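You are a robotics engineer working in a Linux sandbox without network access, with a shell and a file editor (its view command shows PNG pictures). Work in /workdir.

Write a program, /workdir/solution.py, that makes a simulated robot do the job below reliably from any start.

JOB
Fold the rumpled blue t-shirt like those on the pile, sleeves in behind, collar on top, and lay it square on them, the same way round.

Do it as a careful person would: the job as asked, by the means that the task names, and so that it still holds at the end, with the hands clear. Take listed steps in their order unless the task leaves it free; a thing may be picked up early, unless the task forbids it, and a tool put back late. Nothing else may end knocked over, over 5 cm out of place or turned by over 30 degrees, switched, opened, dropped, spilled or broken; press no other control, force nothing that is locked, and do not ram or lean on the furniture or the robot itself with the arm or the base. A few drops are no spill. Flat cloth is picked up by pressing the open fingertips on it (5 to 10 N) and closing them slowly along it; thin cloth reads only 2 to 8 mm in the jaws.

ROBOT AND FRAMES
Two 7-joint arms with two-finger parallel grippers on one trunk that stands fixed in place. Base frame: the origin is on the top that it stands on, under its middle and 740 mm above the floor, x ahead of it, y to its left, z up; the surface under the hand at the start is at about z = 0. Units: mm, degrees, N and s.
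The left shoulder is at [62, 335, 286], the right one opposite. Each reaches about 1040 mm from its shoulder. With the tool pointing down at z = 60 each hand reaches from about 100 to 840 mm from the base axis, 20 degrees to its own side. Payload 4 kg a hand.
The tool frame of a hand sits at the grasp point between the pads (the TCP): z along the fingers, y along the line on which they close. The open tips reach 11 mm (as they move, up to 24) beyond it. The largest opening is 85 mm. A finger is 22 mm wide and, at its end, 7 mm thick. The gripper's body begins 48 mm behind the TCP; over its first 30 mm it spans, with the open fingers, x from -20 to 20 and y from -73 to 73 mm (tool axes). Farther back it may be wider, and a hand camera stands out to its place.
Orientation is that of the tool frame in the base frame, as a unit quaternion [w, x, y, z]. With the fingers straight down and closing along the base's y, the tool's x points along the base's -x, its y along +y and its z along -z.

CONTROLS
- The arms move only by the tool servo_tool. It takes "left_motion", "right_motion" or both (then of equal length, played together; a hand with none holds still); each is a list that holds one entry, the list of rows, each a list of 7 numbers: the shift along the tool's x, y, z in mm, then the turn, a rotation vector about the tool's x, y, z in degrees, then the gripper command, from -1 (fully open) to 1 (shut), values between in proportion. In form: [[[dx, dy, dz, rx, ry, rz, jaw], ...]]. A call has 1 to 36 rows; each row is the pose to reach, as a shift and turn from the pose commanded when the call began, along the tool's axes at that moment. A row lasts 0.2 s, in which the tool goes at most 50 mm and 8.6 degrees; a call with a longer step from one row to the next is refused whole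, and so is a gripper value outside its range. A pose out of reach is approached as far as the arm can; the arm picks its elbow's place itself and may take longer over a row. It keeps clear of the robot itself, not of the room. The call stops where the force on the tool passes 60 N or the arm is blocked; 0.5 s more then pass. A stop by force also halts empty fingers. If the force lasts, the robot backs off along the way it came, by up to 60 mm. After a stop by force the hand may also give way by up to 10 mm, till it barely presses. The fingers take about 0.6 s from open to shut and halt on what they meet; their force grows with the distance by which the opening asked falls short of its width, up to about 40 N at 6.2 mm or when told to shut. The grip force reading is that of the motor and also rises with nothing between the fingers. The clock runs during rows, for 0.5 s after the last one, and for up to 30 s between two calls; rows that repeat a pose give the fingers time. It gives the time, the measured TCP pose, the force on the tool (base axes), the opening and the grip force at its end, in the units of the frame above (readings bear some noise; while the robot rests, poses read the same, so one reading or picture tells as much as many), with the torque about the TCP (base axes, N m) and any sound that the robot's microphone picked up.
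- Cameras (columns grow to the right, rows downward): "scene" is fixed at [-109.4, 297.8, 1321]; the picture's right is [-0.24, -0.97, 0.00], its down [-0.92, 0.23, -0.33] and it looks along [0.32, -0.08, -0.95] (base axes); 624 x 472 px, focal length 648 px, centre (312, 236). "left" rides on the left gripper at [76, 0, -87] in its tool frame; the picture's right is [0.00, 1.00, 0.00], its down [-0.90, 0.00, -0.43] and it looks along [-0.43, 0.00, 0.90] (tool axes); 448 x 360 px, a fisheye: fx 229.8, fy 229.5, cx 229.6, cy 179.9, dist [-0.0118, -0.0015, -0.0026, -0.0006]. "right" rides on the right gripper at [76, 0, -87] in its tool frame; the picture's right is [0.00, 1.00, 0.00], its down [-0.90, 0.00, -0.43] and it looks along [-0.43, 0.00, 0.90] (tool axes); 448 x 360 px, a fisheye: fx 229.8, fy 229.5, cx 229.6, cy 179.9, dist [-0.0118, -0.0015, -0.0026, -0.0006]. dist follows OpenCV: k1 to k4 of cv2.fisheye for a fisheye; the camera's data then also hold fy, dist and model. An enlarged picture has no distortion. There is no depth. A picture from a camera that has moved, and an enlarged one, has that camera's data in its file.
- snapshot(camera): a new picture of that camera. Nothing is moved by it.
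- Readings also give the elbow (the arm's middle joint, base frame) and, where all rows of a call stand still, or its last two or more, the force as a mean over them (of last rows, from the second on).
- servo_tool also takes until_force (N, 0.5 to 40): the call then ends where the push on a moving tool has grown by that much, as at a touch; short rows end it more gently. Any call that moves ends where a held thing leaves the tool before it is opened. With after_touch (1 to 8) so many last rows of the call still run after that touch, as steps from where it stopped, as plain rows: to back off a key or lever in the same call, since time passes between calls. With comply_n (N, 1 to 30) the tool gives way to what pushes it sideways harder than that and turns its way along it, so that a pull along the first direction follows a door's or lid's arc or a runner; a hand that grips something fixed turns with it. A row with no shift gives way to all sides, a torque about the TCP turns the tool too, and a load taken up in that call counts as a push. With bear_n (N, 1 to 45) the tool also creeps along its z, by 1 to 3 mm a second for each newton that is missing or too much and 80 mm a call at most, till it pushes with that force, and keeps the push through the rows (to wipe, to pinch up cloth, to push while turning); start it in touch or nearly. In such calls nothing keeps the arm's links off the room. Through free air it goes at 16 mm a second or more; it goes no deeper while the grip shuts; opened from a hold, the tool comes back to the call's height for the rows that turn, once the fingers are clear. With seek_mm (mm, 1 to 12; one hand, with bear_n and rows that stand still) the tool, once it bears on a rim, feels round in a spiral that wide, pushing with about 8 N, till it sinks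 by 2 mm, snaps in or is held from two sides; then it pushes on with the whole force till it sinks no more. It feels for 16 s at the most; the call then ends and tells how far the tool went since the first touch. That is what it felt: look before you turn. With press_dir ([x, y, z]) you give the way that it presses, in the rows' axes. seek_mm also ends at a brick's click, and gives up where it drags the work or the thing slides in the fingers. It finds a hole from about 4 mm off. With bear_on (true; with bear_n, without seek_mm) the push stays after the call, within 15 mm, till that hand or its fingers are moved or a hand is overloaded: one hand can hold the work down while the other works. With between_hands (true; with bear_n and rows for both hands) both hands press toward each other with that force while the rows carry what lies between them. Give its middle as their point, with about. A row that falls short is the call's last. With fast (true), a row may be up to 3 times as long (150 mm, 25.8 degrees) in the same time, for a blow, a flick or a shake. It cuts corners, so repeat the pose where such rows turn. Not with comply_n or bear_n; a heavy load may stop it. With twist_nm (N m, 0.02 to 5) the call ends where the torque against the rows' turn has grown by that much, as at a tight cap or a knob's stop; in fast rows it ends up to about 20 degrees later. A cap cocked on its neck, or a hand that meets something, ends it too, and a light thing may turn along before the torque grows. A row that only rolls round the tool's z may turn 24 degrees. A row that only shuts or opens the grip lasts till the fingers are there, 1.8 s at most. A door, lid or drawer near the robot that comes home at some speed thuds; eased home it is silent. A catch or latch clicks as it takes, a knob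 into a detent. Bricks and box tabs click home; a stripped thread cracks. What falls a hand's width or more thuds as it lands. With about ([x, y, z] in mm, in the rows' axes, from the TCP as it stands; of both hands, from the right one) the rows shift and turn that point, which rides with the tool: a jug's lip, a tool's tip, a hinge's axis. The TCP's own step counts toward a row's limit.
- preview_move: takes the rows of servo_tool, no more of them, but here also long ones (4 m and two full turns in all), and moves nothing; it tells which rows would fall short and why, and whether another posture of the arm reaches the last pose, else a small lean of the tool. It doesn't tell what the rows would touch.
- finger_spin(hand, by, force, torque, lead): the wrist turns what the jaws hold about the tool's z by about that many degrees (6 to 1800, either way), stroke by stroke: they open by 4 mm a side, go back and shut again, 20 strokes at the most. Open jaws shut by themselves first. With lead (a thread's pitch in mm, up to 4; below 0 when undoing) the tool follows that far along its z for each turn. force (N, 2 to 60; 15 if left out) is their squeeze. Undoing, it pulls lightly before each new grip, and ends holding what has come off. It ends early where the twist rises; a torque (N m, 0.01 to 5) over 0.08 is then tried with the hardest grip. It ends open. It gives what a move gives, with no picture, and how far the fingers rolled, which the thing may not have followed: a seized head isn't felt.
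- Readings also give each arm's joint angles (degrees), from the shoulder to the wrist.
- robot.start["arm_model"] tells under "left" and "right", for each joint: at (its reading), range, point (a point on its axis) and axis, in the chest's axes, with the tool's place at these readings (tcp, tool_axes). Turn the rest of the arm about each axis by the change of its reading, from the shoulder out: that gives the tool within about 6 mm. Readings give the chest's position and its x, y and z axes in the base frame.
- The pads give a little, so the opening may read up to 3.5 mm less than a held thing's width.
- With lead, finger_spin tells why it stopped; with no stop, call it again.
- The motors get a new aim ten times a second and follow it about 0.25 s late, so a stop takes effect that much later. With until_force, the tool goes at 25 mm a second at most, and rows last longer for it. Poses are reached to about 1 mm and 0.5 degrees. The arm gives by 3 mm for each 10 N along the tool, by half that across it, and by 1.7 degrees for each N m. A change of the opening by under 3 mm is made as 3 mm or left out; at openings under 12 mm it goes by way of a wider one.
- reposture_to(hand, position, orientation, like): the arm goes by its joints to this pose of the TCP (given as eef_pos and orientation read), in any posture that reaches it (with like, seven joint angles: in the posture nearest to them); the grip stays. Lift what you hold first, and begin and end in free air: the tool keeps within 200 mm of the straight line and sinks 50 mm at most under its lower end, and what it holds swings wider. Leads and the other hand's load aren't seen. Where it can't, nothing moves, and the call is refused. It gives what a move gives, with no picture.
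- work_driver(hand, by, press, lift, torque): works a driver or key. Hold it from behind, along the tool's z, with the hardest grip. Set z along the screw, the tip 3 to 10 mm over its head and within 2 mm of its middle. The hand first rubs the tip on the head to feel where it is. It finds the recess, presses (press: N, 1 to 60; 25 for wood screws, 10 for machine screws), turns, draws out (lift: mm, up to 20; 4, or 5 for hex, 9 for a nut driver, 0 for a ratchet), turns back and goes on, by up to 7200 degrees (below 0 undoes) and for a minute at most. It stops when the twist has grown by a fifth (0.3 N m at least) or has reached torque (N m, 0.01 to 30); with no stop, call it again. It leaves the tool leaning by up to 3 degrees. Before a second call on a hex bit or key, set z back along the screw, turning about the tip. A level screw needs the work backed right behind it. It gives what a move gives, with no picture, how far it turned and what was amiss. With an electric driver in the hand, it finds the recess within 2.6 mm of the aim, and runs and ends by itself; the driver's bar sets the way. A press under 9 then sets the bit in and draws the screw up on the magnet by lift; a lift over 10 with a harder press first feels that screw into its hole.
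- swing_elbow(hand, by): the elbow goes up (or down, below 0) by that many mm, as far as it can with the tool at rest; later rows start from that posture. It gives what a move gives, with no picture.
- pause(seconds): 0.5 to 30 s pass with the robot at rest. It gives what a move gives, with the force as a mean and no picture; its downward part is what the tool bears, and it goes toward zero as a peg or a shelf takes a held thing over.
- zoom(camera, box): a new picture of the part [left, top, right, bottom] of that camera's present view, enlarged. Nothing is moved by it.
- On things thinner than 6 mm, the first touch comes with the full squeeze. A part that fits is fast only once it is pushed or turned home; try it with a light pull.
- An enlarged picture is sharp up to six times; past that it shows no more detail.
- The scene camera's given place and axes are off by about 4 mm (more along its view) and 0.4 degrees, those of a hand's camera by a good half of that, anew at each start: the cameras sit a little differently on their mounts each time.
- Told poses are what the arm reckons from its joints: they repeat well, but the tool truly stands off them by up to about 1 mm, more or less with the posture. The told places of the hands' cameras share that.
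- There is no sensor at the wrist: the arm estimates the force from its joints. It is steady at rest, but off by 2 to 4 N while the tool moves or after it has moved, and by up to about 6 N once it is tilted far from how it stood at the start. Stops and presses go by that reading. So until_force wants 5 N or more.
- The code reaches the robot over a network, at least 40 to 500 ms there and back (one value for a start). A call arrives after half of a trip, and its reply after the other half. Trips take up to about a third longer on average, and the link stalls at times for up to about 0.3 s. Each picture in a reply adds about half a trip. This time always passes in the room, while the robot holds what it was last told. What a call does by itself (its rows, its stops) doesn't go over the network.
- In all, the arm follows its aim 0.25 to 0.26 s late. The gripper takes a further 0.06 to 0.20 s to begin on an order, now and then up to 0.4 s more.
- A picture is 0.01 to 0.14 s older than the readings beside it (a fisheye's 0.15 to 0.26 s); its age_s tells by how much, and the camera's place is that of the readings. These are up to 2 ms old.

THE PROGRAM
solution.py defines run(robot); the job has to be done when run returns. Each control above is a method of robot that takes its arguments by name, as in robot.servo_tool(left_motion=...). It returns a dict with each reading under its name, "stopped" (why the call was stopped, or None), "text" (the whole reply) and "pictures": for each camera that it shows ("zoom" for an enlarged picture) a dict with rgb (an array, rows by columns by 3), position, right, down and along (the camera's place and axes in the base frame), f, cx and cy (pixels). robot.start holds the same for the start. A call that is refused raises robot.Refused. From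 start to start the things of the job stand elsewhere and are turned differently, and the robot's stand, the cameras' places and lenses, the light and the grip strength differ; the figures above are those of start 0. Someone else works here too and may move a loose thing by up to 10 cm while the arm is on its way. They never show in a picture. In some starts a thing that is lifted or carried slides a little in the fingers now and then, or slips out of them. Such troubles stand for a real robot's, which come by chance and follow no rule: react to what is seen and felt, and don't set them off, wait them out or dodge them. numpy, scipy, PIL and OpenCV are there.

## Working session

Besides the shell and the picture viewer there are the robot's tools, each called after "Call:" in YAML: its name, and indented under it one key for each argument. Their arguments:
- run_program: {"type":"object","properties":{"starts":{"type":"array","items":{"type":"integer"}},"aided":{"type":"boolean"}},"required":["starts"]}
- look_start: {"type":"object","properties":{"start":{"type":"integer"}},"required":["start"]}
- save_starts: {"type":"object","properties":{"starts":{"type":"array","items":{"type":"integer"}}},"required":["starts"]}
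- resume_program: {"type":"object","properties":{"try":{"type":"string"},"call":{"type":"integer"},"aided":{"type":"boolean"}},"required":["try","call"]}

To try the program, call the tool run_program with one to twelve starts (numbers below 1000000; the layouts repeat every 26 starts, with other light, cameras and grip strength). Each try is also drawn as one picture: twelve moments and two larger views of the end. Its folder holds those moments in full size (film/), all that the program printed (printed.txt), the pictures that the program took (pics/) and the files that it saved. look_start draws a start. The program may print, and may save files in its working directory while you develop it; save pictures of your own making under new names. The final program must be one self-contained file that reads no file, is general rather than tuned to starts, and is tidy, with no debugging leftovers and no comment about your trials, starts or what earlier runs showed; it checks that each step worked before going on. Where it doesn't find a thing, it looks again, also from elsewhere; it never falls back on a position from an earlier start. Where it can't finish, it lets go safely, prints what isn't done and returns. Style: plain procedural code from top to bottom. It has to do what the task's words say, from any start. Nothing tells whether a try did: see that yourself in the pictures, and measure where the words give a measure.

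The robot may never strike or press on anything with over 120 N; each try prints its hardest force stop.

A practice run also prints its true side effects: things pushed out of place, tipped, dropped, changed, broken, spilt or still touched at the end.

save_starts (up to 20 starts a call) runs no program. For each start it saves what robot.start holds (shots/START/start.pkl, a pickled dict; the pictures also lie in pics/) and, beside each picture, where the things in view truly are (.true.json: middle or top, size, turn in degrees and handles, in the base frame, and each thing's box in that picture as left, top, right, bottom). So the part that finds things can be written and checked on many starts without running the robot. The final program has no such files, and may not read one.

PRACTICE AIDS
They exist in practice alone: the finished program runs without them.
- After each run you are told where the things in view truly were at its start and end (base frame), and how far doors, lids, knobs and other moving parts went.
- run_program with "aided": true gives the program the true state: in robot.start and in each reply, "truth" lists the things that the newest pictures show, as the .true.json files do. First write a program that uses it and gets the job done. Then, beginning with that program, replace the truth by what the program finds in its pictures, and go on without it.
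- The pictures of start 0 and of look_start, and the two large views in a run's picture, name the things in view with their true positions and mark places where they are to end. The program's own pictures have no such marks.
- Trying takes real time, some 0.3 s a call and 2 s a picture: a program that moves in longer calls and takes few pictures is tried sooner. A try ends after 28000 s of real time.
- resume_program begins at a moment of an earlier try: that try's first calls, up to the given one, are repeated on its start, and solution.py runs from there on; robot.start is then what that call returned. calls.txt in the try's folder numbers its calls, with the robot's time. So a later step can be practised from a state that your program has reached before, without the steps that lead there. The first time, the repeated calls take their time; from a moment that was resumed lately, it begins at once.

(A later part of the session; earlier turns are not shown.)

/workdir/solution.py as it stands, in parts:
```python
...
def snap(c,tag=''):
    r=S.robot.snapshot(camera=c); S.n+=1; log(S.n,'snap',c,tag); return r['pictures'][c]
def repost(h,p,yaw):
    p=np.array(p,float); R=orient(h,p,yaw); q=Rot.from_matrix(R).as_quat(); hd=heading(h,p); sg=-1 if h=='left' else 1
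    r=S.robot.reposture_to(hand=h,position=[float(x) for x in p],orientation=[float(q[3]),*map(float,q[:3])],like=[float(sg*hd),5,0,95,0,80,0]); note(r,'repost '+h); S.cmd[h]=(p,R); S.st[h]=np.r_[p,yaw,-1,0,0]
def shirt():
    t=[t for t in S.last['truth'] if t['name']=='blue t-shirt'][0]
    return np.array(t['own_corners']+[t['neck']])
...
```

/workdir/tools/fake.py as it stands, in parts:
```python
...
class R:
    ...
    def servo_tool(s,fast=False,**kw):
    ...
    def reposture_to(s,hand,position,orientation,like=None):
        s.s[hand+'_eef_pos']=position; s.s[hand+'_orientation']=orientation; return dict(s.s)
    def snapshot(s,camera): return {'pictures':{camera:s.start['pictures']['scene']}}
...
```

View /workdir/view/a.png

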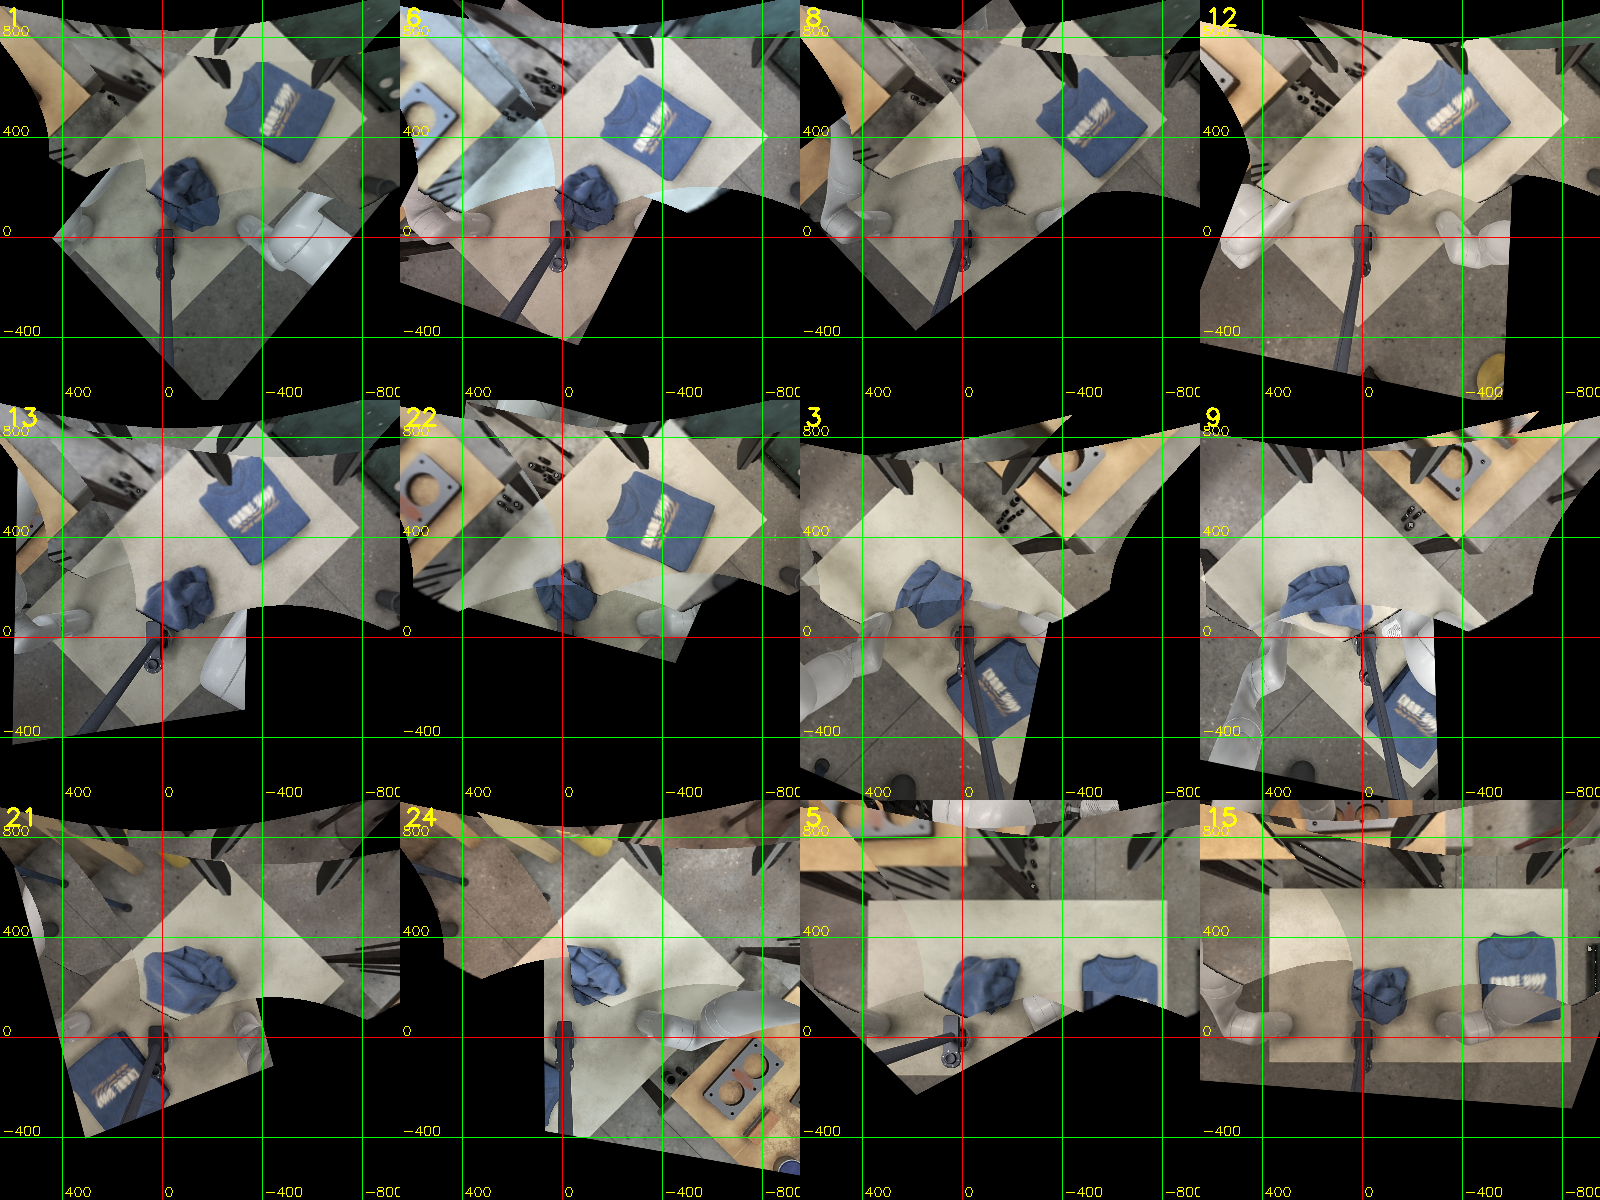

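```bash
mkdir -p /workdir/src; cd /workdir; cat > src/1_head.py <<'E'
"""Fold a rumpled t-shirt like those on the pile and lay it square on them.

The shirt is shaken out by taking its lowest point from hand to hand, and laid
down so that its shoulders show. Hung from the shoulders, it is laid down
doubled to the length of the pile. Hung from one side fold, it is laid on the
pile so that both sides and sleeves end behind. A look after each step decides
the next one.

Places on the table are complex numbers x + iy, in mm. A frame is a pair
(origin, unit direction). A shirt's frame has its origin between the two neck
points, and its direction points out of the collar.
"""
import cv2
import numpy as np
from scipy import ndimage
from scipy.spatial.transform import Rotation
import time, traceback  #dev

HANDS = ("left", "right")
OTHER = {"left": "right", "right": "left"}
OUTWARD = {"left": 1, "right": -1}

# Robot: links, fingertips past the TCP, the camera post between the arms.
SHOULDER_Z, UPPER_ARM, FOREARM, HAND, TIPS = 286, 421, 314, 334, 24
POST = -25 + 0j
LOOK_Z = 400
OPEN, NARROW, SHUT = 85, 50, 0

# Garment: its pattern, and its size when folded.
SHIRT_LENGTH, SHIRT_HALF, SLEEVE_HALF = 660, 245, 349
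NECK_HALF, NECK_DIP, SHOULDER_SLOPE = 73, 25, 0.473
FOLD_LENGTH, FOLD_HALF, PILE_Z = 372, 143, 39

# The plan view into which pictures are drawn.
CELL, CORNER, CELLS = 2.5, -650 - 950j, 640
PLAN = CORNER + CELL * (np.arange(CELLS)[:, None] + 1j * np.arange(CELLS))

rig = {}
world = {}
V = {}  #dev


def log(*a):  #dev
    with open("log.txt", "a") as f: print(*a, file=f)  #dev


def ri(a):  #dev
    a = np.asarray(a)  #dev
    if np.iscomplexobj(a): a = np.stack([a.real, a.imag], -1)  #dev
    return str(np.round(a).astype(int).tolist()).replace(" ", "")  #dev


def fr(f):  #dev
    return f"{ri(f[0])}@{bearing(f[1]):.1f}"  #dev


def turn(degrees):
    return np.exp(1j * np.radians(degrees))


def bearing(vector):
    return np.degrees(np.angle(vector))


def near(angle, middle, period=360):
    """The equivalent of an angle that lies nearest to middle."""
    return middle + (angle - middle + period / 2) % period - period / 2


def over(value, limit=0):
    return np.maximum(value - limit, 0)


def place(frame, points):
    return frame[0] + frame[1] * points


def local(frame, points):
    return (points - frame[0]) / frame[1]


def mesh(along, across):
    return (np.asarray(along)[:, None] + 1j * np.asarray(across)).ravel()


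E
cat > src/2_move.py <<'E'
# ------------------------------------------------------------------ moving
# A hand's state is [x, y, z of the shut fingertips, yaw, gap, lean x, lean y].

def aim(point=None, z=np.nan, yaw=np.nan, gap=np.nan, lean=None):
    """A goal for a hand; what is left out stays as it is."""
    point, lean = (complex(np.nan, np.nan) if v is None else v for v in (point, lean))
    return np.array([point.real, point.imag, z, yaw, gap, lean.real, lean.imag])


def leg(goals, step=45, rows=1, paired=False):
    """One stretch of a move: mm a row, least rows, and whether cloth joins the hands."""
    return goals, step, rows, paired


def both(**goal):
    return {hand: aim(**goal) for hand in HANDS}


def spot(hand):
    return complex(*rig["state"][hand][:2])


def heading(hand, point):
    """Bearing from the arm's base, with the seam of the angle toward the post."""
    return near(bearing(point - rig["base"][hand]), 80 * OUTWARD[hand])


def least_tilt(radius, z):
    """The smallest outward tilt of the tool with which the arm gets there in comfort."""
    tilt = np.radians(np.arange(-35, 95, 0.5))
    out = radius[:, None] - HAND * np.sin(tilt)
    up = z[:, None] + HAND * np.cos(tilt) - SHOULDER_Z
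    span = np.hypot(out, up)
    elbow = np.arccos(np.clip((span ** 2 - UPPER_ARM ** 2 - FOREARM ** 2) / (2 * UPPER_ARM * FOREARM), -1, 1))
    shoulder = np.arctan2(out, up) - np.arctan2(FOREARM * np.sin(elbow), UPPER_ARM + FOREARM * np.cos(elbow))
    wrist = np.degrees(np.pi - tilt - shoulder - elbow)
    cost = over(span, 705) + over(270, span) + 5 * over(wrist, 104) + 1e-3 * abs(tilt)
    return np.degrees(tilt[np.argmin(cost, axis=1)])


def poses(hand, states):
    """TCP positions and orientations for rows of states."""
    out = states[:, 0] + 1j * states[:, 1] - rig["base"][hand]
    lean = least_tilt(abs(out), states[:, 2]) * out / abs(out) + states[:, 5] + 1j * states[:, 6]
    level = np.zeros(len(states))
    rotation = (Rotation.from_rotvec(np.c_[lean.imag, -lean.real, level], degrees=True)
                * Rotation.from_rotvec(np.c_[level, level, states[:, 3]], degrees=True)
                * Rotation.from_rotvec([np.pi, 0, 0]))
    return states[:, :3] - rotation.apply([0, 0, TIPS]), rotation


def measured(hand):
    w, x, y, z = rig["reading"][hand + "_orientation"]
    return np.array(rig["reading"][hand + "_eef_pos"], float), Rotation.from_quat([x, y, z, w])


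def resync(hand):
    """Take the hand's state from its reading."""
    position, rotation = rig["sent"][hand] = measured(hand)
    state = rig["state"][hand]
    state[:3] = position + rotation.apply([0, 0, TIPS])
    x, y, z = rotation.apply([0, 0, 1])
    lean = np.degrees(np.arccos(np.clip(-z, -1, 1))) * turn(bearing(complex(x, y)))
    upright = Rotation.from_rotvec([-lean.imag, lean.real, 0], degrees=True) * rotation
    state[3] = near(bearing(complex(*upright.apply([1, 0, 0])[:2])), state[3])
    out = spot(hand) - rig["base"][hand]
    lean -= least_tilt(np.array([abs(out)]), state[2:3])[0] * out / abs(out)
    state[5:] = lean.real, lean.imag


def keep(reply):
    rig["reading"] = {**rig["reading"], **reply}
    r = rig["reading"]; rig["n"] = rig.get("n", 0) + 1  #dev
    log(" ", rig["n"], "t", r["t"], "real %.0f" % (time.time() - rig["t0"]), r.get("stopped") or "", *[f"{h[0]}{ri(r[h + '_eef_pos'])} f{ri(r[h + '_contact_force'])} o{r[h + '_opening']} J{ri(r[h + '_joint angles'])}" for h in HANDS])  #dev
    return reply


def between(start, end, shares, paired):
    """States on the way: round each arm's base, or round the middle of a pair."""
    states = {hand: start[hand] + shares[:, None] * (end[hand] - start[hand]) for hand in start}
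    for hand in start:
        a, b = complex(*start[hand][:2]), complex(*end[hand][:2])
        if paired:
            centre_a, centre_b = (complex(*(s["left"] + s["right"])[:2]) / 2 for s in (start, end))
            middle = bearing(OUTWARD[hand] * 1j)
        else:
            centre_a = centre_b = rig["base"][hand]
            middle = 80 * OUTWARD[hand]
        a, b = a - centre_a, b - centre_b
        swing = near(bearing(b), middle) - near(bearing(a), middle)
        point = centre_a + shares * (centre_b - centre_a) + a * (1 + shares * (abs(b / a) - 1)) * turn(shares * swing)
        states[hand][:, 0], states[hand][:, 1] = point.real, point.imag
    return states


def send(paths, options):
    """Play up to 36 states a hand. Tells why the call stopped, if it did."""
    motions, ends = {}, {}
    for hand, states in paths.items():
        positions, rotations = poses(hand, states)
        position, rotation = rig["sent"][hand]
        rows = np.c_[rotation.inv().apply(positions - position),
                     (rotation.inv() * rotations).as_rotvec(degrees=True),
                     np.clip(1 - 2 * states[:, 4] / OPEN, -1, 1)]
        motions[hand + "_motion"] = [rows.tolist()]
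        ends[hand] = positions[-1], rotations[-1]
    try:
        stopped = keep(rig["robot"].servo_tool(**motions, **options))["stopped"]
    except rig["robot"].Refused as refusal:
        log("REFUSED", refusal)  #dev
        keep(rig["robot"].pause(seconds=0.5))
        stopped = str(refusal)
    for hand, (position, rotation) in ends.items():
        rig["state"][hand], rig["sent"][hand] = paths[hand][-1].copy(), (position, rotation)
        true_position, true_rotation = measured(hand)
        miss = np.linalg.norm(true_position - position)
        if stopped or "bear_n" in options or miss > 4 or (true_rotation.inv() * rotation).magnitude() > 0.025:
            if "bear_n" not in options: log("   OFF", hand, ri(true_position - position), round(np.degrees((true_rotation.inv() * rotation).magnitude()), 1), [l[:200] for l in rig["reading"]["text"].split("\n") if "row" in l])  #dev
            resync(hand)
        if miss > 60 and not stopped and "bear_n" not in options:
            stopped = "the %s arm fell short" % hand
    return stopped


def move(*legs, **options):
    """Play legs one after another. A stop raises RuntimeError, unless a touch was asked for."""
    now = {hand: rig["state"][hand] for hand in HANDS if any(hand in one[0] for one in legs)}
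    fast = max(one[1] for one in legs) > 48
    paths = {hand: [] for hand in now}
    shares = np.linspace(0, 1, 61)
    for goals, step, rows, paired in legs:
        end = {hand: np.where(np.isnan(goals.get(hand, aim())), now[hand], goals.get(hand, aim())) for hand in now}
        need = np.full(60, (rows - 1e-6) / 60)
        for hand, states in between(now, end, shares, paired).items():
            positions, rotations = poses(hand, states)
            shift = np.maximum(np.linalg.norm(np.diff(states[:, :3], axis=0), axis=1) / step,
                               np.linalg.norm(np.diff(positions, axis=0), axis=1) / (130 if fast else 47))
            twist = np.degrees((rotations[:-1].inv() * rotations[1:]).magnitude()) / (14 if fast else 7)
            need = np.maximum(need, np.maximum(shift, twist))
        total = np.r_[0, np.cumsum(need)]
        count = int(np.ceil(total[-1]))
        at_rows = np.interp(np.arange(1, count + 1) / count * total[-1], total, shares)
        for hand, states in between(now, end, at_rows, paired).items():
            paths[hand].extend(states)
        now = end
    if fast:
        options["fast"] = True
    for first in range(0, max(map(len, paths.values())), 36):
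        stopped = send({hand: np.array(path[first:first + 36]) for hand, path in paths.items()}, options)
        if stopped and "until_force" in options:
            return
        if stopped:
            raise RuntimeError(stopped)


def rest(hand):
    """The goal at which an empty hand is out of the way."""
    out = near(30 * OUTWARD[hand], 0)
    return aim(rig["base"][hand] + 340 * turn(out), LOOK_Z, out, OPEN, 0j)


def straighten(hand):
    """Bring the arm by its joints to rest, in a posture that leaves the wrist room to turn."""
    state = rest(hand)
    positions, rotations = poses(hand, state[None])
    x, y, z, w = rotations[0].as_quat().tolist()
    keep(rig["robot"].reposture_to(hand=hand, position=positions[0].tolist(), orientation=[w, x, y, z],
                                   like=[-OUTWARD[hand] * float(state[3]), 5, 0, 85, 0, 90, 0]))
    rig["state"][hand] = state
    resync(hand)


def holds(hand):
    return rig["state"][hand][4] == SHUT and rig["reading"][hand + "_opening"] > 0.5


def check_hold(*hands):
    for hand in hands:
        if not holds(hand):
            raise RuntimeError("the %s hand has lost the shirt" % hand)


def pinch(points, closing, floor=0, spin=0, gap=NARROW, shifts=None):
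    """Press open fingertips on the cloth at points, and shut them along closing.

    spin is the turn relative to its arm that each hand has ahead of it.
    """
    above = {}
    for hand, point in points.items():
        ahead = spin[hand] if isinstance(spin, dict) else spin
        above[hand] = aim(point, 240, near(bearing(closing) + 90, heading(hand, point) - ahead / 2, 180), gap, 0j)
    move(leg(above, 100), leg({hand: aim(z=floor + 55) for hand in points}, 70),
         leg({hand: aim(z=floor + 16) for hand in points}, 30), leg({hand: aim(z=floor + 3) for hand in points}, 10))
    shifts = shifts or {}
    try:
        move(leg({hand: aim() for hand in points}, rows=2),
             leg({hand: aim(spot(hand) + 0.6 * shifts.get(hand, 0), gap=20) for hand in points}, rows=3),
             leg({hand: aim(spot(hand) + shifts.get(hand, 0), gap=SHUT) for hand in points}), bear_n=7)
    except RuntimeError:
        move(leg({hand: aim(gap=SHUT) for hand in points}))
    check_hold(*points)


def letting_go(hands, gap=40):
    """Legs that open the hands and lift them off the cloth."""
    return leg({hand: aim(gap=gap) for hand in hands}, rows=2), leg({hand: aim(z=190) for hand in hands}, 45)


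E
cat > src/3_see.py <<'E'
# ------------------------------------------------------------------ seeing

def pixels(picture, points, z):
    """Where points at height z show in a hand camera's picture, and whether they do."""
    offset = np.stack([points.real, points.imag, np.full(points.shape, z)], -1) - picture["position"]
    flat = offset @ picture["right"] + 1j * (offset @ picture["down"])
    angle = np.arctan2(abs(flat), offset @ picture["along"])
    flat *= angle * np.polyval([*picture["dist"][::-1], 1], angle ** 2) / (abs(flat) + 1e-9)
    column, row = picture["cx"] + picture["f"] * flat.real, picture["cy"] + picture["fy"] * flat.imag
    height, width = picture["rgb"].shape[:2]
    above_fingers = row < picture["cy"] + 0.3 * picture["fy"]
    seen = (angle < 1.03) & (column > 1) & (column < width - 2) & (row > 1) & above_fingers
    return column.astype(np.float32), row.astype(np.float32), seen


def sample(image, points):
    index = (points - CORNER) / CELL
    return image[np.clip(np.rint(index.real), 0, CELLS - 1).astype(int), np.clip(np.rint(index.imag), 0, CELLS - 1).astype(int)]


def opened(mask, cells):
    disc = cv2.getStructuringElement(cv2.MORPH_ELLIPSE, (cells, cells))
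    return cv2.morphologyEx(mask.astype(np.uint8), cv2.MORPH_OPEN, disc) > 0


def depth_in(mask):
    """Distance from a mask's outline, in mm, positive inside."""
    inside, outside = (cv2.distanceTransform(m.astype(np.uint8), cv2.DIST_L2, 5) for m in (mask, ~mask))
    return CELL * np.where(mask, inside - 0.5, 0.5 - outside)


def plan_view(picture, z=5):
    """A picture seen from above at height z, in colours relative to the table's."""
    column, row, seen = pixels(picture, PLAN, z)
    rgb = cv2.remap(cv2.GaussianBlur(picture["rgb"], (0, 0), 0.6), column, row, cv2.INTER_LINEAR)
    on_table = world["on_table"] if "on_table" in world else abs(PLAN - 200) < 450
    colours = rgb[seen & on_table]
    if len(colours) < 500:
        colours = rgb[seen]
    split = cv2.threshold(colours[:, 0].copy(), 0, 255, cv2.THRESH_OTSU)[0]
    colour = rgb.astype(np.float32) / np.median(colours[colours[:, 0] > split], axis=0).astype(np.float32)
    red, green, blue = colour.transpose(2, 0, 1)
    cloth = opened(seen & (blue - 1.25 * red > 0.08), 3)
    filled = ndimage.binary_fill_holes(cloth)
    return {"seen": seen, "cloth": filled, "print": filled & (red > 0.65), "z": z, "eye": picture["position"],
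            "table": seen & (green > 0.7) & (abs(blue - red) < 0.11 * green) & (abs(green - red) < 0.07 * green)}


def photo(hand):
    picture = rig["robot"].snapshot(camera=hand)["pictures"][hand]
    rig["n"] += 1; log(" ", rig["n"], "snap", hand)  #dev
    return picture


def inside(box, points):
    """Depth of points in a rectangle, given as (centre frame, half length, half width)."""
    points = local(box[0], points)
    return np.minimum(box[1] - abs(points.real), box[2] - abs(points.imag))


def pile_box():
    return (place(world["pile"], -FOLD_LENGTH / 2), world["pile"][1]), FOLD_LENGTH / 2, FOLD_HALF


def find_table(views):
    """The rectangle round the robot's foot that holds the most table and the least else."""
    votes = sum(np.where(view["table"], 1.0, -1.0) * (view["seen"] & ~view["cloth"]) for view in views)
    votes = np.clip(votes, -1, 1) - 0.02
    steps = np.arange(-1100, 1101, 10.0)
    middle, best = len(steps) // 2, (-np.inf,)
    for way in turn(np.arange(0, 90, 1.5)):
        grid = sample(np.pad(votes[1:-1, 1:-1], 1, constant_values=-0.02), way * (steps[:, None] + 1j * steps))
        spans = [slice(middle - 15, middle + 15)] * 2
        for axis in (0, 1) * 3:
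            sums = np.cumsum(grid[:, spans[1]].sum(1) if axis == 0 else grid[spans[0]].sum(0))
            spans[axis] = slice(np.argmin(sums[:middle - 10]) + 1, middle + 10 + np.argmax(sums[middle + 10:]) + 1)
        best = max(best, (grid[spans[0], spans[1]].sum(), bearing(way), *[(steps[s][0], steps[s][-1]) for s in spans]))
    way, (x0, x1), (y0, y1) = turn(best[1]), best[2], best[3]
    return (way * complex(x0 + x1, y0 + y1) / 2, way), (x1 - x0) / 2 + 5, (y1 - y0) / 2 + 5


def top_edge(across):
    """The shirt's outline along the neck and shoulders."""
    dip = NECK_DIP * (1 - (across / NECK_HALF) ** 2)
    return 1j * across - np.where(abs(across) < NECK_HALF, dip, SHOULDER_SLOPE * (abs(across) - NECK_HALF))


def match(outline, cloth, known, slack):
    """The frame in which an outline with a neck fits that of the cloth, and its mean miss.

    The outline runs counter-clockwise; its cloth lies to the left.
    """
    depth = depth_in(cloth)
    inward = 1j * np.gradient(outline) / abs(np.gradient(outline))
    points = np.r_[outline + 5 * inward, outline - 5 * inward] + NECK_DIP
    wanted = np.repeat([5, -5], len(outline))

    def best(origins, ways):
        at = origins[:, None, None] + ways[:, None] * points
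        miss = np.where(sample(known, at), np.minimum(abs(sample(depth, at) - wanted), slack), 0.55 * slack).mean(-1)
        i, j = np.unravel_index(np.argmin(miss), miss.shape)
        return origins[i], ways[j], miss[i, j]

    edge = PLAN[(depth > 0) & (depth < CELL) & known][::2]
    if len(edge) < 50:
        return None, slack
    origin, way, miss = best(edge, turn(np.arange(0, 360, 5.0)))
    for size in (2.5, 1.0):
        steps = size * np.arange(-3, 4)
        origin, way, miss = best(origin + mesh(steps, steps), way * turn(0.5 * steps))
    return (origin - NECK_DIP * way, way), miss


def find_pile(view):
    """The pile's frame, or None."""
    back, side = np.linspace(-60, 20 - FOLD_LENGTH, 9), np.linspace(-130, 130, 21)
    outline = np.r_[top_edge(side), back + 1j * (FOLD_HALF + 3), -FOLD_LENGTH - 3 + 1j * side[::-2], back[::-1] - 1j * (FOLD_HALF + 3)]
    frame, miss = match(outline, view["cloth"] & (inside(world["table"], PLAN) > -60), view["seen"], 14)
    log("pile", frame and fr(frame), "miss %.1f" % miss)  #dev
    if miss > 7.5 or sample(view["print"], place(frame, mesh(np.arange(-260, -150, 5), side))).mean() < 0.08:
        return None
    return frame


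def find_shirt(view):
    """Adds to a view the loose shirt's mask, and where the view can tell about it."""
    eye = complex(*view["eye"][:2])
    at_top = eye + (PLAN - eye) * (view["eye"][2] - PILE_Z) / (view["eye"][2] - view["z"])
    hidden = np.maximum(inside(pile_box(), PLAN), inside(pile_box(), at_top)) > -16
    view["known"] = view["seen"] & ~hidden & (inside(world["table"], PLAN) > -15)
    labels, count = ndimage.label(opened(view["cloth"] & view["known"], 5))
    sizes = np.bincount(labels.ravel(), minlength=2)[1:]
    if sizes.max() * CELL ** 2 < 2500:
        view["shirt"] = np.zeros_like(hidden)
    else:
        view["shirt"] = ndimage.binary_dilation(labels == 1 + np.argmax(sizes), iterations=4) & view["cloth"] & view["known"]
    return view


def find_yoke(view):
    """The shirt's frame if its neck and shoulders lie open, else None."""
    frame, miss = match(top_edge(np.linspace(-170, 170, 35)), view["shirt"], view["known"], 10)
    if frame is None:
        return None
    chest = place(frame, mesh(np.arange(-200, -70, 20), np.arange(-120, 121, 20)))
    filled = (sample(view["shirt"], chest) | ~sample(view["known"], chest)).mean()
    log("yoke", fr(frame), "miss %.1f filled %.2f" % (miss, filled))  #dev
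    return frame if miss < 3.6 and filled > 0.95 else None


def face_up(view, frame):
    return sample(view["print"], place(frame, mesh(np.arange(-280, -120, 4), np.arange(-130, 131, 4)))).sum() > 25


def lengths(view, frame):
    """How far the cloth reaches down from the neck, at both side folds and in the middle."""
    down = np.arange(150, 520)
    ends = []
    for across in (-FOLD_HALF + 10, 0, FOLD_HALF - 10):
        cloth = sample(view["shirt"], place(frame, -down[:, None] + 1j * (across + np.arange(-15, 16, 5)))).mean(1) > 0.5
        ends.append(down[-1] if cloth.all() else down[np.argmin(cloth)])
    return np.array(ends)


E
cat > src/4_plan.py <<'E'
# ------------------------------------------------------------------ choosing places
# Costs are in mm by which something is too near, too far or off the table.

def room(points):
    """Distance from the pile, the post's foot and the arms' bases."""
    posts = [abs(points - post) - 50 for post in (0, -80, *rig["base"].values())]
    return np.minimum.reduce([-inside(pile_box(), points), *posts])


def crowding(points, margin):
    return over(margin, room(points)) + over(margin, inside(world["table"], points))


def off_line(point, start, end):
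    share = np.clip(((point - start) / (end - start + 1e-6)).real, 0, 1)
    return abs(start + share * (end - start) - point)


def strain(hand, points, nearest=275, farthest=710):
    """Cost of reaching points; the default range is that of an upright tool on the table."""
    base = rig["base"][hand]
    radius = abs(points - base)
    return (over(nearest, radius) + over(radius, farthest) + over(120, off_line(POST, base, points))
            + over(190, off_line(rig["base"][OTHER[hand]], base, points)))


def clash(points):
    """Cost of two hands that stand in the way of each other's arms."""
    left, right, bases = points["left"], points["right"], rig["base"]
    gap = np.minimum(off_line(left, bases["right"], right), off_line(right, bases["left"], left))

    def side(point, start, end):
        return np.sign(((point - start) / (end - start + 1e-6)).imag)

    crossed = ((side(left, bases["right"], right) != side(bases["left"], bases["right"], right))
               & (side(right, bases["left"], left) != side(bases["right"], bases["left"], left)))
    return over(190, np.where(crossed, -gap, gap))


def pair_cost(points, nearest=275, farthest=710):
    return sum(strain(hand, points[hand], nearest, farthest) for hand in HANDS) + clash(points)


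def placed(frame, points):
    return {hand: place(frame, point) for hand, point in points.items()}


def best_frame(cost):
    """The frame on the table with the least cost, and that cost."""
    origins = PLAN[::16, ::16][inside(world["table"], PLAN[::16, ::16]) > -40]
    ways = turn(np.arange(0, 360, 10.0))
    for size in (10, 4, 0):
        frames = np.repeat(origins, len(ways)), np.tile(ways, len(origins))
        costs = cost(frames)
        origin, way = (part[np.argmin(costs)] for part in frames)
        steps = size * np.arange(-4, 5)
        origins, ways = origin + mesh(steps, steps), way * turn(steps / 4)
    return (origin, way), costs.min()


def look(points, z=5, hands=HANDS):
    """Take a picture of points with the empty hand that sees them best."""
    options = []
    for hand in hands:
        headings = OUTWARD[hand] * np.arange(-80, 221, 10.0)
        radius, out, swivel = (a.ravel() for a in np.meshgrid(np.arange(260, 521, 40.0), headings, np.arange(-90, 91, 30.0)))
        stand = rig["base"][hand] + radius * turn(out)
        eye = stand + 76 * turn(out + swivel)
        seen = (points - eye[:, None]) / turn(out + swivel)[:, None]
        height = LOOK_Z + 110 - z
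        cost = (over(seen.real, 0.3 * height) + over(-0.8 * height, seen.real) + over(abs(seen.imag), height)).max(1)
        cost += 0.2 * abs(eye - points.mean()) + 0.05 * abs(stand - spot(hand)) + 0.1 * abs(swivel)
        cost += 5 * (strain(hand, stand, 0) + over(150, abs(eye - POST)) + over(abs(out), 100))
        if holds(OTHER[hand]):
            for busy in rig["busy"]:
                cost += 5 * (clash({hand: stand, OTHER[hand]: busy}) + over(250, np.minimum(abs(stand - busy), abs(eye - busy) + 30)))
        i = np.argmin(cost)
        options.append((cost[i], hand, aim(stand[i], LOOK_Z, out[i] + swivel[i], OPEN, 0j)))
    _, hand, goal = min(options, key=lambda option: option[0])
    return hand, goal


def view_of(points, z=5, first=()):
    """A plan view of points, with the other hand out of the way; first are legs to play before."""
    hand, goal = look(points, z)
    move(*first, leg({hand: goal, OTHER[hand]: rest(OTHER[hand])}, 100), leg({}, rows=1))
    return plan_view(photo(hand), z)


E
cat > src/5_job.py <<'E'
# ------------------------------------------------------------------ the steps of the job

def survey():
    """Find the table, the pile and roughly the shirt."""
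    for hand in HANDS:
        straighten(hand)
    views = []
    for out in (30, -15, 75, 135):
        if out > 90 and "pile" in world:
            break
        goals = {hand: aim(rig["base"][hand] + 380 * turn(out * OUTWARD[hand]), LOOK_Z, out * OUTWARD[hand], OPEN, 0j) for hand in HANDS}
        move(leg(goals, 100), leg({}, rows=2))
        views += [plan_view(photo(hand), 0) for hand in HANDS]
        if out < 75:
            continue
        world["table"] = find_table(views)
        world["on_table"] = inside(world["table"], PLAN) > 0
        log("table", fr(world["table"][0]), world["table"][1:])  #dev
        cloth = np.any([view["cloth"] for view in views], axis=0) & world["on_table"]
        printed = np.any([opened(view["print"], 3) for view in views], axis=0) & world["on_table"]
        labels, count = ndimage.label(ndimage.binary_dilation(printed, iterations=12))
        for label in 1 + np.argsort(-np.bincount(labels[printed], minlength=count + 1)[1:])[:2]:
            if "pile" not in world:
                locate_pile(PLAN[printed & (labels == label)].mean())
    if "pile" not in world:
        raise RuntimeError("I can't find the pile")
    loose = opened(cloth & (inside(pile_box(), PLAN) < -40), 21)
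    if not loose.any():
        raise RuntimeError("I can't find the shirt")
    return PLAN[loose]


def locate_pile(centre):
    for _ in range(2):
        frame = find_pile(view_of(centre + 230 * turn(np.arange(0, 360, 45)), PILE_Z - 10))
        if frame:
            world["pile"] = frame
            if abs(pile_box()[0][0] - centre) < 60:
                return
            centre = pile_box()[0][0]


def ring(points, margin=30):
    """A few points round a set of points."""
    ways = turn(np.arange(0, 360, 30))
    return points[np.argmax((points / ways[:, None]).real, axis=1)] + margin * ways


def see_shirt(points, first=()):
    """A view of the whole loose shirt, which is expected at points."""
    for _ in range(3):
        view = find_shirt(view_of(ring(points), first=first))
        first = ()
        if not view["shirt"].any():
            points = PLAN[world["on_table"] & (PLAN.real > 50) & (room(PLAN) > 100)]
            continue
        cut = ndimage.binary_dilation(view["shirt"]) & ~view["seen"]
        if cut.sum() * CELL < 120:
            break
        points = np.r_[PLAN[view["shirt"]], PLAN[cut] + 0.3 * (PLAN[cut] - PLAN[view["shirt"]].mean())]
    return view


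def take_up(view):
    """Take hold of a shirt that lies anyhow. Tells the hand and how long the shirt may hang."""
    points = PLAN[view["shirt"]]
    centre = points.mean()
    if len(points) * CELL ** 2 < 95000 and abs(points - centre).max() < 230 and not world.get("flat_heap"):
        eye = complex(*view["eye"][:2])
        centre = eye + 0.9 * (centre - eye)
        hand = min(HANDS, key=lambda h: strain(h, centre, 190) + 5 * (h == "left"))
        log("heap", hand, ri(centre))  #dev
        move(leg({hand: aim(centre, 240, heading(hand, centre), OPEN, 0j), OTHER[hand]: rest(OTHER[hand])}, 100),
             leg({hand: aim(z=130)}, 60), leg({hand: aim(z=72)}, 25), leg({hand: aim(gap=20)}, rows=2), leg({hand: aim(gap=SHUT)}))
        world["flat_heap"] = True
        check_hold(hand)
        return hand, 430
    depth = depth_in(view["shirt"] | ~view["known"])
    rim = PLAN[view["shirt"] & (depth > 10) & (depth < 14)]
    share = sample(ndimage.uniform_filter((view["shirt"] | ~view["known"]).astype(np.float32), 45), rim)
    tried = sum(over(60, abs(rim - point)) for point in world.setdefault("tried", []))
    costs = {hand: 3 * strain(hand, rim) + 3 * crowding(rim, 25) + 500 * share - 0.5 * abs(rim - centre) + 3 * tried for hand in HANDS}
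    hand = min(HANDS, key=lambda h: costs[h].min() + 30 * (h == "left"))
    point = rim[np.argmin(costs[hand])]
    world["tried"] = world["tried"][-2:] + [point]
    log("corner", hand, ri(point))  #dev
    move(leg({OTHER[hand]: rest(OTHER[hand])}, 100))
    pinch({hand: point}, 1j * (point - centre))
    return hand, 780


def trail(holder, top, first=()):
    """Hang the shirt from one hand and lay its lowest part on the table.

    Tells the tip of that tail, the way in which it was drawn, and the length that hung.
    """
    taker, run = OTHER[holder], 330

    def cost(frame):
        total = sum(crowding(place(frame, s), 130) for s in (0, 80, 160)) + crowding(place(frame, 250), 90) + crowding(place(frame, run), 50)
        total = total + 3 * sum(strain(taker, place(frame, s), 300, 680) for s in (0, 160))
        total = total + 3 * sum(strain(holder, place(frame, s), 270, 680) for s in (0, run / 2, run))
        total = total + 3 * clash({taker: place(frame, 130), holder: place(frame, run)})
        return total + 0.15 * abs(place(frame, run) - rig["base"][holder]) + 0.1 * abs(frame[0] - rig["base"][taker]) + 0.03 * abs(frame[0] - spot(holder))

    frame, worst = best_frame(cost)
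    log("trail", holder, fr(frame), "cost %.0f" % worst)  #dev
    rig["busy"] = place(frame, np.array([0, run / 2, run]))
    _, stand = look(place(frame, mesh([-70, 230], [-110, 110])), hands=[taker])
    start = frame[0]
    legs = [*first, leg({holder: aim(z=max(rig["state"][holder][2], 200))}, 60),
            leg({holder: aim(start, min(top + 170, 800), heading(holder, start), lean=0j), taker: stand}, 80), leg({}, rows=2)]
    for _ in range(3):
        move(*legs, leg({holder: aim(start, top)}, 70), leg({holder: aim(place(frame, run / 2), top - run / 2)}, 55),
             leg({holder: aim(place(frame, run), top - run)}, 55))
        check_hold(holder)
        points = local(frame, PLAN[find_shirt(plan_view(photo(taker)))["shirt"]])
        points = points[(abs(points.imag) < 200) & (points.real > -200)]
        tail = run - np.min(points.real, initial=run)
        log("tail top %.0f tail %.0f" % (top, tail))  #dev
        if tail > run + 70 and top < 700:
            top = min(top + 250, 790)
        elif tail < 170:
            top = max(top - run + tail + 20 if tail > 90 else top - 230, run + 50)
        else:
            tip = points[np.argmin(points.real)]
            tip = points[abs(points - tip) < 32].mean()
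            return place(frame, tip), frame[1], top - run + tail
        legs = [leg({holder: aim(start, min(top + 60, 800))}, 80), leg({}, rows=2)]
    raise RuntimeError("no tail of the shirt shows on the table")


def pair_goals(points, z, lean=0j):
    """Goals for two hands joined by cloth; they turn with the line between them."""
    swing = near(bearing(points["left"] - points["right"]), 90) - near(bearing(spot("left") - spot("right")), 90)
    return {hand: aim(points[hand], z, rig["state"][hand][3] + swing, lean=lean) for hand in HANDS}


def spin_to(points, goals):
    """How far each wrist turns when a pair of hands goes from points to goals."""
    swing = near(bearing(goals["left"] - goals["right"]), 90) - near(bearing(points["left"] - points["right"]), 90)
    return {hand: swing - heading(hand, goals[hand]) + heading(hand, points[hand]) for hand in HANDS}


def spread(span, sleeve_hand):
    """Draw the shirt taut between the hands and lay it down. Tells where it lies."""
    half = span / 2
    neck_line = np.array([-190 + 344j, -319 + 280j, -410 + 166j, -443 + 24j])
    shoulders = np.array([-235 + 305j, -412 + 85j])

    def hands(frame, side, s, half=half):
        return {hand: place(frame, s + 1j * side * OUTWARD[hand] * half) for hand in HANDS}

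    def cost(frame, side):
        total = sum(pair_cost(hands(frame, side, s), 230, 800) for s in (-450, -260, -80)) * 3
        total = total + sum(2 * over(-30, inside(world["table"], point)) for point in hands(frame, side, -80).values())
        total = total + sum(over(0, inside(world["table"], place(frame, s))) for s in mesh([-400, -120], [-200, 0, 200]))
        for hand in HANDS:
            shape = (lambda p: p) if side * OUTWARD[hand] > 0 else np.conj
            a, b = place(frame, shape(shoulders[0])), place(frame, shape(shoulders[1]))
            bad = sum(crowding(place(frame, point), 45) for point in shape(neck_line))
            bad = bad + 2 * np.minimum(pair_cost({"left": a, "right": b}, 300, 690), pair_cost({"left": b, "right": a}, 300, 690))
            total = total + (1.0 if hand == sleeve_hand else 0.5) * np.minimum(bad, 200 + 0.1 * bad)
        return total

    (frame, worst), side = min(((best_frame(lambda f: cost(f, side)), side) for side in (1, -1)), key=lambda o: o[0][1])
    log("spread", fr(frame), side, "cost %.0f" % worst)  #dev
    low = min(HANDS, key=lambda hand: rig["state"][hand][2])
    slack = hands(frame, side, -450, half - 45)
    move(leg({low: aim(z=150)}, 60),
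         leg({hand: aim(slack[hand], 540, heading(hand, slack[hand]), lean=0j) for hand in HANDS}, 70, paired=True))
    check_hold(*HANDS)
    move(leg({hand: aim(point) for hand, point in hands(frame, side, -450, half + 25).items()}, 5, paired=True), until_force=6)
    check_hold(*HANDS)
    half = abs(spot("left") - spot("right")) / 2 - 4
    log("taut %.0f" % (2 * half))  #dev
    if V.get("hangpics"): photo("left"); photo("right"); photo("scene")  #dev
    legs = [leg(pair_goals(hands(frame, side, s, half), z), 55, paired=True) for s, z in ((-450, 460), (-150, 160), (-80, 50))]
    return place(frame, mesh([-450, -80], [-half, half])), [*legs, *letting_go(HANDS)]


def shake_out(holder, top):
    """Pass the lowest point from hand to hand till two far corners are held, and lay the shirt out."""
    first = ()
    for count in range(5):
        tip, way, length = trail(holder, top, first)
        taker = OTHER[holder]
        log("tip", ri(tip), "hang %.0f" % length)  #dev
        try:
            pinch({taker: tip}, 1j * way)
        except RuntimeError:
            first = letting_go([taker])
            continue
        if length > 640 and holds(holder):
            return spread(length - 20, holder)
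        first = [leg({holder: aim(gap=OPEN), taker: aim(z=70)}, rows=3),
                 leg({holder: aim(spot(holder) + 60 * way, max(rig["state"][holder][2] + 60, 330)), taker: aim(z=200)}, 70)]
        holder, top = taker, 780
    raise RuntimeError("the shirt doesn't hang out")


def side_grips(side, collar_hand, length=FOLD_LENGTH):
    """The two places on a side fold by which the doubled shirt is carried."""
    hem = 2 * length - SHIRT_LENGTH
    return {collar_hand: -hem - V.get("hemgrip", 28) + 1j * side * FOLD_HALF, OTHER[collar_hand]: 20 - length + 1j * side * FOLD_HALF}


def best_side():
    """The side fold to carry by, and the hand at the collar, that suit the pile's place."""
    def cost(option):
        grips = side_grips(*option)
        far = {hand: np.conj(point) for hand, point in grips.items()}
        return pair_cost(placed(world["pile"], grips), 200, 800) + pair_cost(placed(world["pile"], far), 190, 1000)

    option = min([(side, hand) for side in (1, -1) for hand in HANDS], key=cost)
    log("side", option, "cost %.0f" % cost(option))  #dev
    return option, cost(option)


def shoulder_grips(frame):
    """Where each hand takes a shoulder, in the shirt's frame, and the cost of reaching there."""
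    point = complex(top_edge(np.array(V.get("lateral", 140.0)))) - V.get("inset", 8)
    options = [{"left": point, "right": point.conjugate()}, {"left": point.conjugate(), "right": point}]
    costs = [pair_cost(placed(frame, grips), 250, 730) + sum(crowding(p, 15) for p in placed(frame, grips).values()) for grips in options]
    return options[np.argmin(costs)], min(costs)


def fold_length(view, frame):
    """Hang the shirt by its shoulders and lay it down doubled, face up. Tells where it lies."""
    grips, _ = shoulder_grips(frame)
    points = placed(frame, grips)
    if not face_up(view, frame):
        grips = {hand: point.conjugate() for hand, point in grips.items()}
    along = V.get("along")  #dev
    drop = -grips["left"].real + (V.get("gap", NARROW) / 2 if not along else 5)
    length = V.get("length", FOLD_LENGTH) + world.get("length_trim", 0)
    hem = SHIRT_LENGTH - 2 * length
    grips = {hand: 1j * (point.imag - (np.sign(point.imag) * V.get("gap", NARROW) / 2 if along else 0)) for hand, point in grips.items()}
    next_grips = side_grips(*best_side()[0])

    def hands(frame, s):
        return placed(frame, {hand: s + point for hand, point in grips.items()})

    def cost(frame):
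        total = sum(pair_cost(hands(frame, s), 240, 760) for s in (-drop, -length / 2, -length))
        total = 2 * total + 3 * pair_cost(placed(frame, next_grips), 295, 690)
        total = total + sum(crowding(place(frame, p), 45) for p in (73j, -73j, -33 + 143j, -33 - 143j, *mesh([-length], [-143, 0, 143])))
        total = total + 0.7 * sum(crowding(place(frame, p), 25) for p in mesh([-90, -230, -length], [-SHIRT_HALF, SHIRT_HALF]))
        total = total + 0.2 * sum(crowding(place(frame, p), 0) for p in mesh([-200], [-SLEEVE_HALF, SLEEVE_HALF]))
        return total + 0.02 * abs(frame[0] - sum(points.values()) / 2)

    goal, worst = best_frame(cost)
    log("length fold", fr(frame), "up" if face_up(view, frame) else "down", "to", fr(goal), "cost %.0f" % worst)  #dev
    middle = sum(points.values()) / 2
    shifts = {hand: (middle - p) / abs(middle - p) * V.get("gap", NARROW) / 2 for hand, p in points.items()} if along else None  #dev
    pinch(points, frame[1] * (1j if along else 1), spin=spin_to(points, hands(goal, -drop)), gap=V.get("gap", NARROW), shifts=shifts)
    hang = SHIRT_LENGTH - drop
    shift = 0.6 * (PLAN[view["shirt"]].mean() - middle)
    move(leg(both(z=70), 35), leg({hand: aim(spot(hand) + shift, 420) for hand in HANDS}, 70, paired=True),
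         leg(pair_goals(hands(goal, hem), hang + 80), 60, paired=True), leg({}, rows=2))
    check_hold(*HANDS)
    photo("scene")  #dev
    path = ((hem, hang + 10), (-length, length - drop + 10), (-drop - 10, 30), (-drop, 16))
    legs = [leg(pair_goals(hands(goal, s), z, lean=-V.get("lean1", 0) * goal[1] * (z < 100)), 45, paired=True) for s, z in path]
    return place(goal, mesh([20, -length - 20], [-280, 280])), [*legs, *letting_go(HANDS)]


def fold_sides(frame, length, floor=0):
    """Hang the doubled shirt by one side fold and lay it on the pile with both sides behind."""
    (side, collar_hand), _ = best_side()
    grips = side_grips(side, collar_hand, length)
    points = placed(frame, grips)
    pile = place(world["pile"], (length - FOLD_LENGTH) / 2), world["pile"][1]
    taken = V.get("gap2", NARROW) / 2

    def hands(w):
        return placed(pile, {hand: point - 1j * side * w for hand, point in grips.items()})

    log("side fold", fr(frame), ri(list(points.values())), "to", ri(list(hands(0).values())))  #dev
    pinch(points, 1j * frame[1], floor, spin_to(points, hands(100)), V.get("gap2", NARROW))
    width, sleeve = 2 * FOLD_HALF, SLEEVE_HALF - FOLD_HALF
    inward = -1j * side * frame[1]
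    move(leg(both(z=floor + 70), 35), leg({hand: aim(spot(hand) + 150 * inward, 380) for hand in HANDS}, 70, paired=True),
         leg(pair_goals(hands(width - sleeve), PILE_Z + width + sleeve + 30), 60, paired=True), leg({}, rows=2))
    check_hold(*HANDS)
    photo("scene")  #dev
    path = ((width - sleeve, width + sleeve - taken), (width, width - taken + 10), (taken + 15, 40), (taken, 22))
    across = -1j * side * pile[1]
    legs = [leg(pair_goals(hands(w), PILE_Z + z, lean=V.get("lean2", 0) * across * (z < 100)), 42, paired=True) for w, z in path]
    return [*legs, *letting_go(HANDS)]


def put_down():
    """Lower whatever is held to a free part of the table and let go. Tells where."""
    free = PLAN[::8, ::8].ravel()
    centre = free[np.argmin(crowding(free, 260) + sum(strain(hand, free, 300, 650) for hand in HANDS))]
    for hand in sorted(HANDS, key=lambda hand: rig["state"][hand][2]):
        if holds(hand) and not holds(OTHER[hand]):
            move(leg({hand: aim(z=max(rig["state"][hand][2], 500)), OTHER[hand]: aim(z=max(rig["state"][OTHER[hand]][2], 200))}))
            move(leg({OTHER[hand]: rest(OTHER[hand])}, 80), leg({hand: aim(centre, 620, heading(hand, centre), lean=0j)}, 60), leg({hand: aim(z=120)}, 60))
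        move(leg({hand: aim(gap=NARROW)}, rows=2), leg({hand: aim(z=max(rig["state"][hand][2], 200))}))
    return centre + mesh([-250, 250], [-250, 250])


def run(robot):
    rig.update(robot=robot, reading=robot.start, state={}, sent={}, base={})
    rig.update(t0=time.time(), n=0); world.clear(); variants(robot)  #dev
    for hand in HANDS:
        base = np.add(robot.start["arm_model"][hand]["point"][0], robot.start["chest position"])
        rig["base"][hand], rig["state"][hand] = complex(*base[:2]), aim(yaw=0, gap=OPEN)
        resync(hand)
    try:
        job()
    except Exception:  #dev
        log(traceback.format_exc()); print("EXC", traceback.format_exc()[-300:])  #dev


def job():
    points, legs = survey(), ()
    t0 = rig["reading"]["t"]  #dev
    for _ in range(12):
        try:
            view = see_shirt(points, legs)
            photo("scene")  #dev
            if rig["reading"]["t"] - t0 > V.get("cap", 1e9): log("CAP"); return  #dev
            points, legs = PLAN[view["shirt"]], ()
            frame = find_yoke(view)
            if frame is None and world.get("expect"): frame = world["expect"]; log("BLIND")  #dev
            ends = lengths(view, frame) if frame else None
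            if frame: log("lengths", ends, face_up(view, frame))  #dev
            if frame and (face_up(view, frame) and abs(ends - FOLD_LENGTH).max() < V.get("tol", 15)):
                legs = fold_sides(frame, ends.mean())
                view_of(ring(place(world["pile"], mesh([0, -FOLD_LENGTH], [-FOLD_HALF, FOLD_HALF])), 60), PILE_Z, legs)
                photo("scene")  #dev
                return
            if frame and shoulder_grips(frame)[1] < 15:
                points, legs = fold_length(view, frame)
            else:
                points, legs = shake_out(*take_up(view))
        except RuntimeError as trouble:
            log("TROUBLE", trouble)  #dev
            points, legs = put_down(), ()
E
cat > src/6_dev.py <<'E'


def variants(robot):  #dev
    V.update(cap=110, hangpics=1, tol=60)  #dev
E
cat > mk.sh <<'E'
#!/bin/sh
cd /workdir; cat src/[1-6]_*.py > solution.py; python3 -m py_compile solution.py
E
chmod +x mk.sh; ./mk.sh; wc solution.py
python3 - <<'E'
import pickle,numpy as np
s=pickle.load(open('/workdir/shots/1/start.pkl','rb')); print({k:(v if k!='rgb' else v.shape) for k,v in s['pictures']['left'].items()}); print(s['arm_model']['left']['point'][0],s['arm_model']['right']['point'][0],s['chest position'], list(s.keys()))
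E
```

```text
  892  5385 42593 solution.py
{'position': array([465.4, -43.6, 377.3]), 'right': array([-9.e-04,  1.e+00, -9.e-04]), 'down': array([0.9027, 0.0011, 0.4302]), 'along': array([ 4.302e-01, -5.000e-04, -9.027e-01]), 'f': 229.8, 'cx': 229.6, 'cy': 179.9, 'fy': 229.5, 'dist': array([-0.0118, -0.0015, -0.0026, -0.0006]), 'model': 'fisheye', 'age_s': 0.2, 'rgb': (360, 448, 3)}
[60.0, 330.0, -128.3] [60.0, -330.0, -128.3] [-0.1, 0.1, 285.8] ['stopped', 'text', 't', 'left_eef_pos', 'left_orientation', 'left_contact_force', 'left_moment', 'left_opening', 'left_grasp_force', 'left_joint angles', 'left_elbow', 'right_eef_pos', 'right_orientation', 'right_contact_force', 'right_moment', 'right_opening', 'right_grasp_force', 'right_joint angles', 'right_elbow', 'chest position', 'chest axes', 'pictures', 'arm_model']
```

```bash
cd /workdir; cat > tools/cloth.py <<'E'
import numpy as np, mujoco, time, cv2
from scipy.spatial import Delaunay
def pattern(h=36):
    half=[(0,25),(37,19),(73,0),(204,62),(349,189),(292,289),(242,279),(245,660),(0,660)]
    poly=np.array(half+[(-x,y) for x,y in half[-2:0:-1]],float); B=[]
    for a,b in zip(poly,np.roll(poly,-1,0)):
        n=max(1,int(round(np.linalg.norm(b-a)/h))); B+=[a+(b-a)*i/n for i in range(n)]
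    pf=poly.astype(np.float32); d=lambda p:cv2.pointPolygonTest(pf,(float(p[0]),float(p[1])),True)
    I=[(x+(j%2)*h/2,y) for j,y in enumerate(np.arange(660,0,-h*0.866)) for x in np.arange(-12,13)*h]
    P=np.array(B+[p for p in I if d(p)>0.55*h]); T=Delaunay(P).simplices
    ar=lambda t:np.cross(np.r_[P[t[1]]-P[t[0]],0],np.r_[P[t[2]]-P[t[0]],0])[2]
    T=np.array([t if ar(t)>0 else t[::-1] for t in T if d(P[t].mean(0))>2 and abs(ar(t))>50])
    return P,T
def model(P,T,extra='',young=3e3,selfc='auto',dt=0.004):
    pts=np.c_[P[:,0],P[:,1],P[:,0]*0+5]/1000
    return mujoco.MjModel.from_xml_string(f'''<mujoco><size memory="100M"/><option timestep="{dt}" solver="CG" iterations="25" tolerance="1e-5" jacobian="sparse" integrator="Euler"/>
<worldbody><geom type="plane" size="3 3 .1" friction="0.6"/>{extra}
<flexcomp name="c" type="direct" dim="2" radius="0.002" mass="0.16" point="{' '.join(map(str,pts.ravel()))}" element="{' '.join(map(str,T.ravel()))}">
<edge equality="true" solref="0.008 1" solimp="0.97 0.99 0.001"/><contact selfcollide="{selfc}" internal="false" condim="3" friction="0.6" solref="0.008 1"/>
<elasticity young="{young}" poisson="0" thickness="0.006" elastic2d="bend"/></flexcomp></worldbody></mujoco>''')
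if __name__=='__main__':
    P,T=pattern(); print(len(P),len(T))
    for sc in('none','auto'):
        m=model(P,T,selfc=sc); d=mujoco.MjData(m); m.dof_damping[:]=0.16/len(P)*4
        mujoco.mj_forward(m,d); i=np.argmin(np.linalg.norm(P-[0,330],axis=1)); m.dof_armature[3*i:3*i+3]=1e3; t=time.time()
        for k in range(1250):
            d.qvel[3*i:3*i+3]=[0,0,0.25 if k<600 else -0.2]; mujoco.mj_step(m,d)
            if k%250==249: print(sc,k,round(time.time()-t,1),d.ncon,np.round(np.ptp(d.flexvert_xpos,axis=0)*1000))
E
python3 tools/cloth.py
```

```text
321 574
none 249 0.2 50 [697. 659.  16.]
none 499 0.4 50 [695. 660.  18.]
none 749 0.6 50 [695. 659.  19.]
none 999 0.8 50 [695. 660.  17.]
none 1249 1.0 50 [696. 661.  21.]
auto 249 0.3 50 [697. 659.  16.]
auto 499 0.5 50 [695. 660.  18.]
auto 749 0.8 50 [695. 659.  19.]
auto 999 1.1 50 [695. 660.  17.]
auto 1249 1.3 50 [696. 661.  21.]
```

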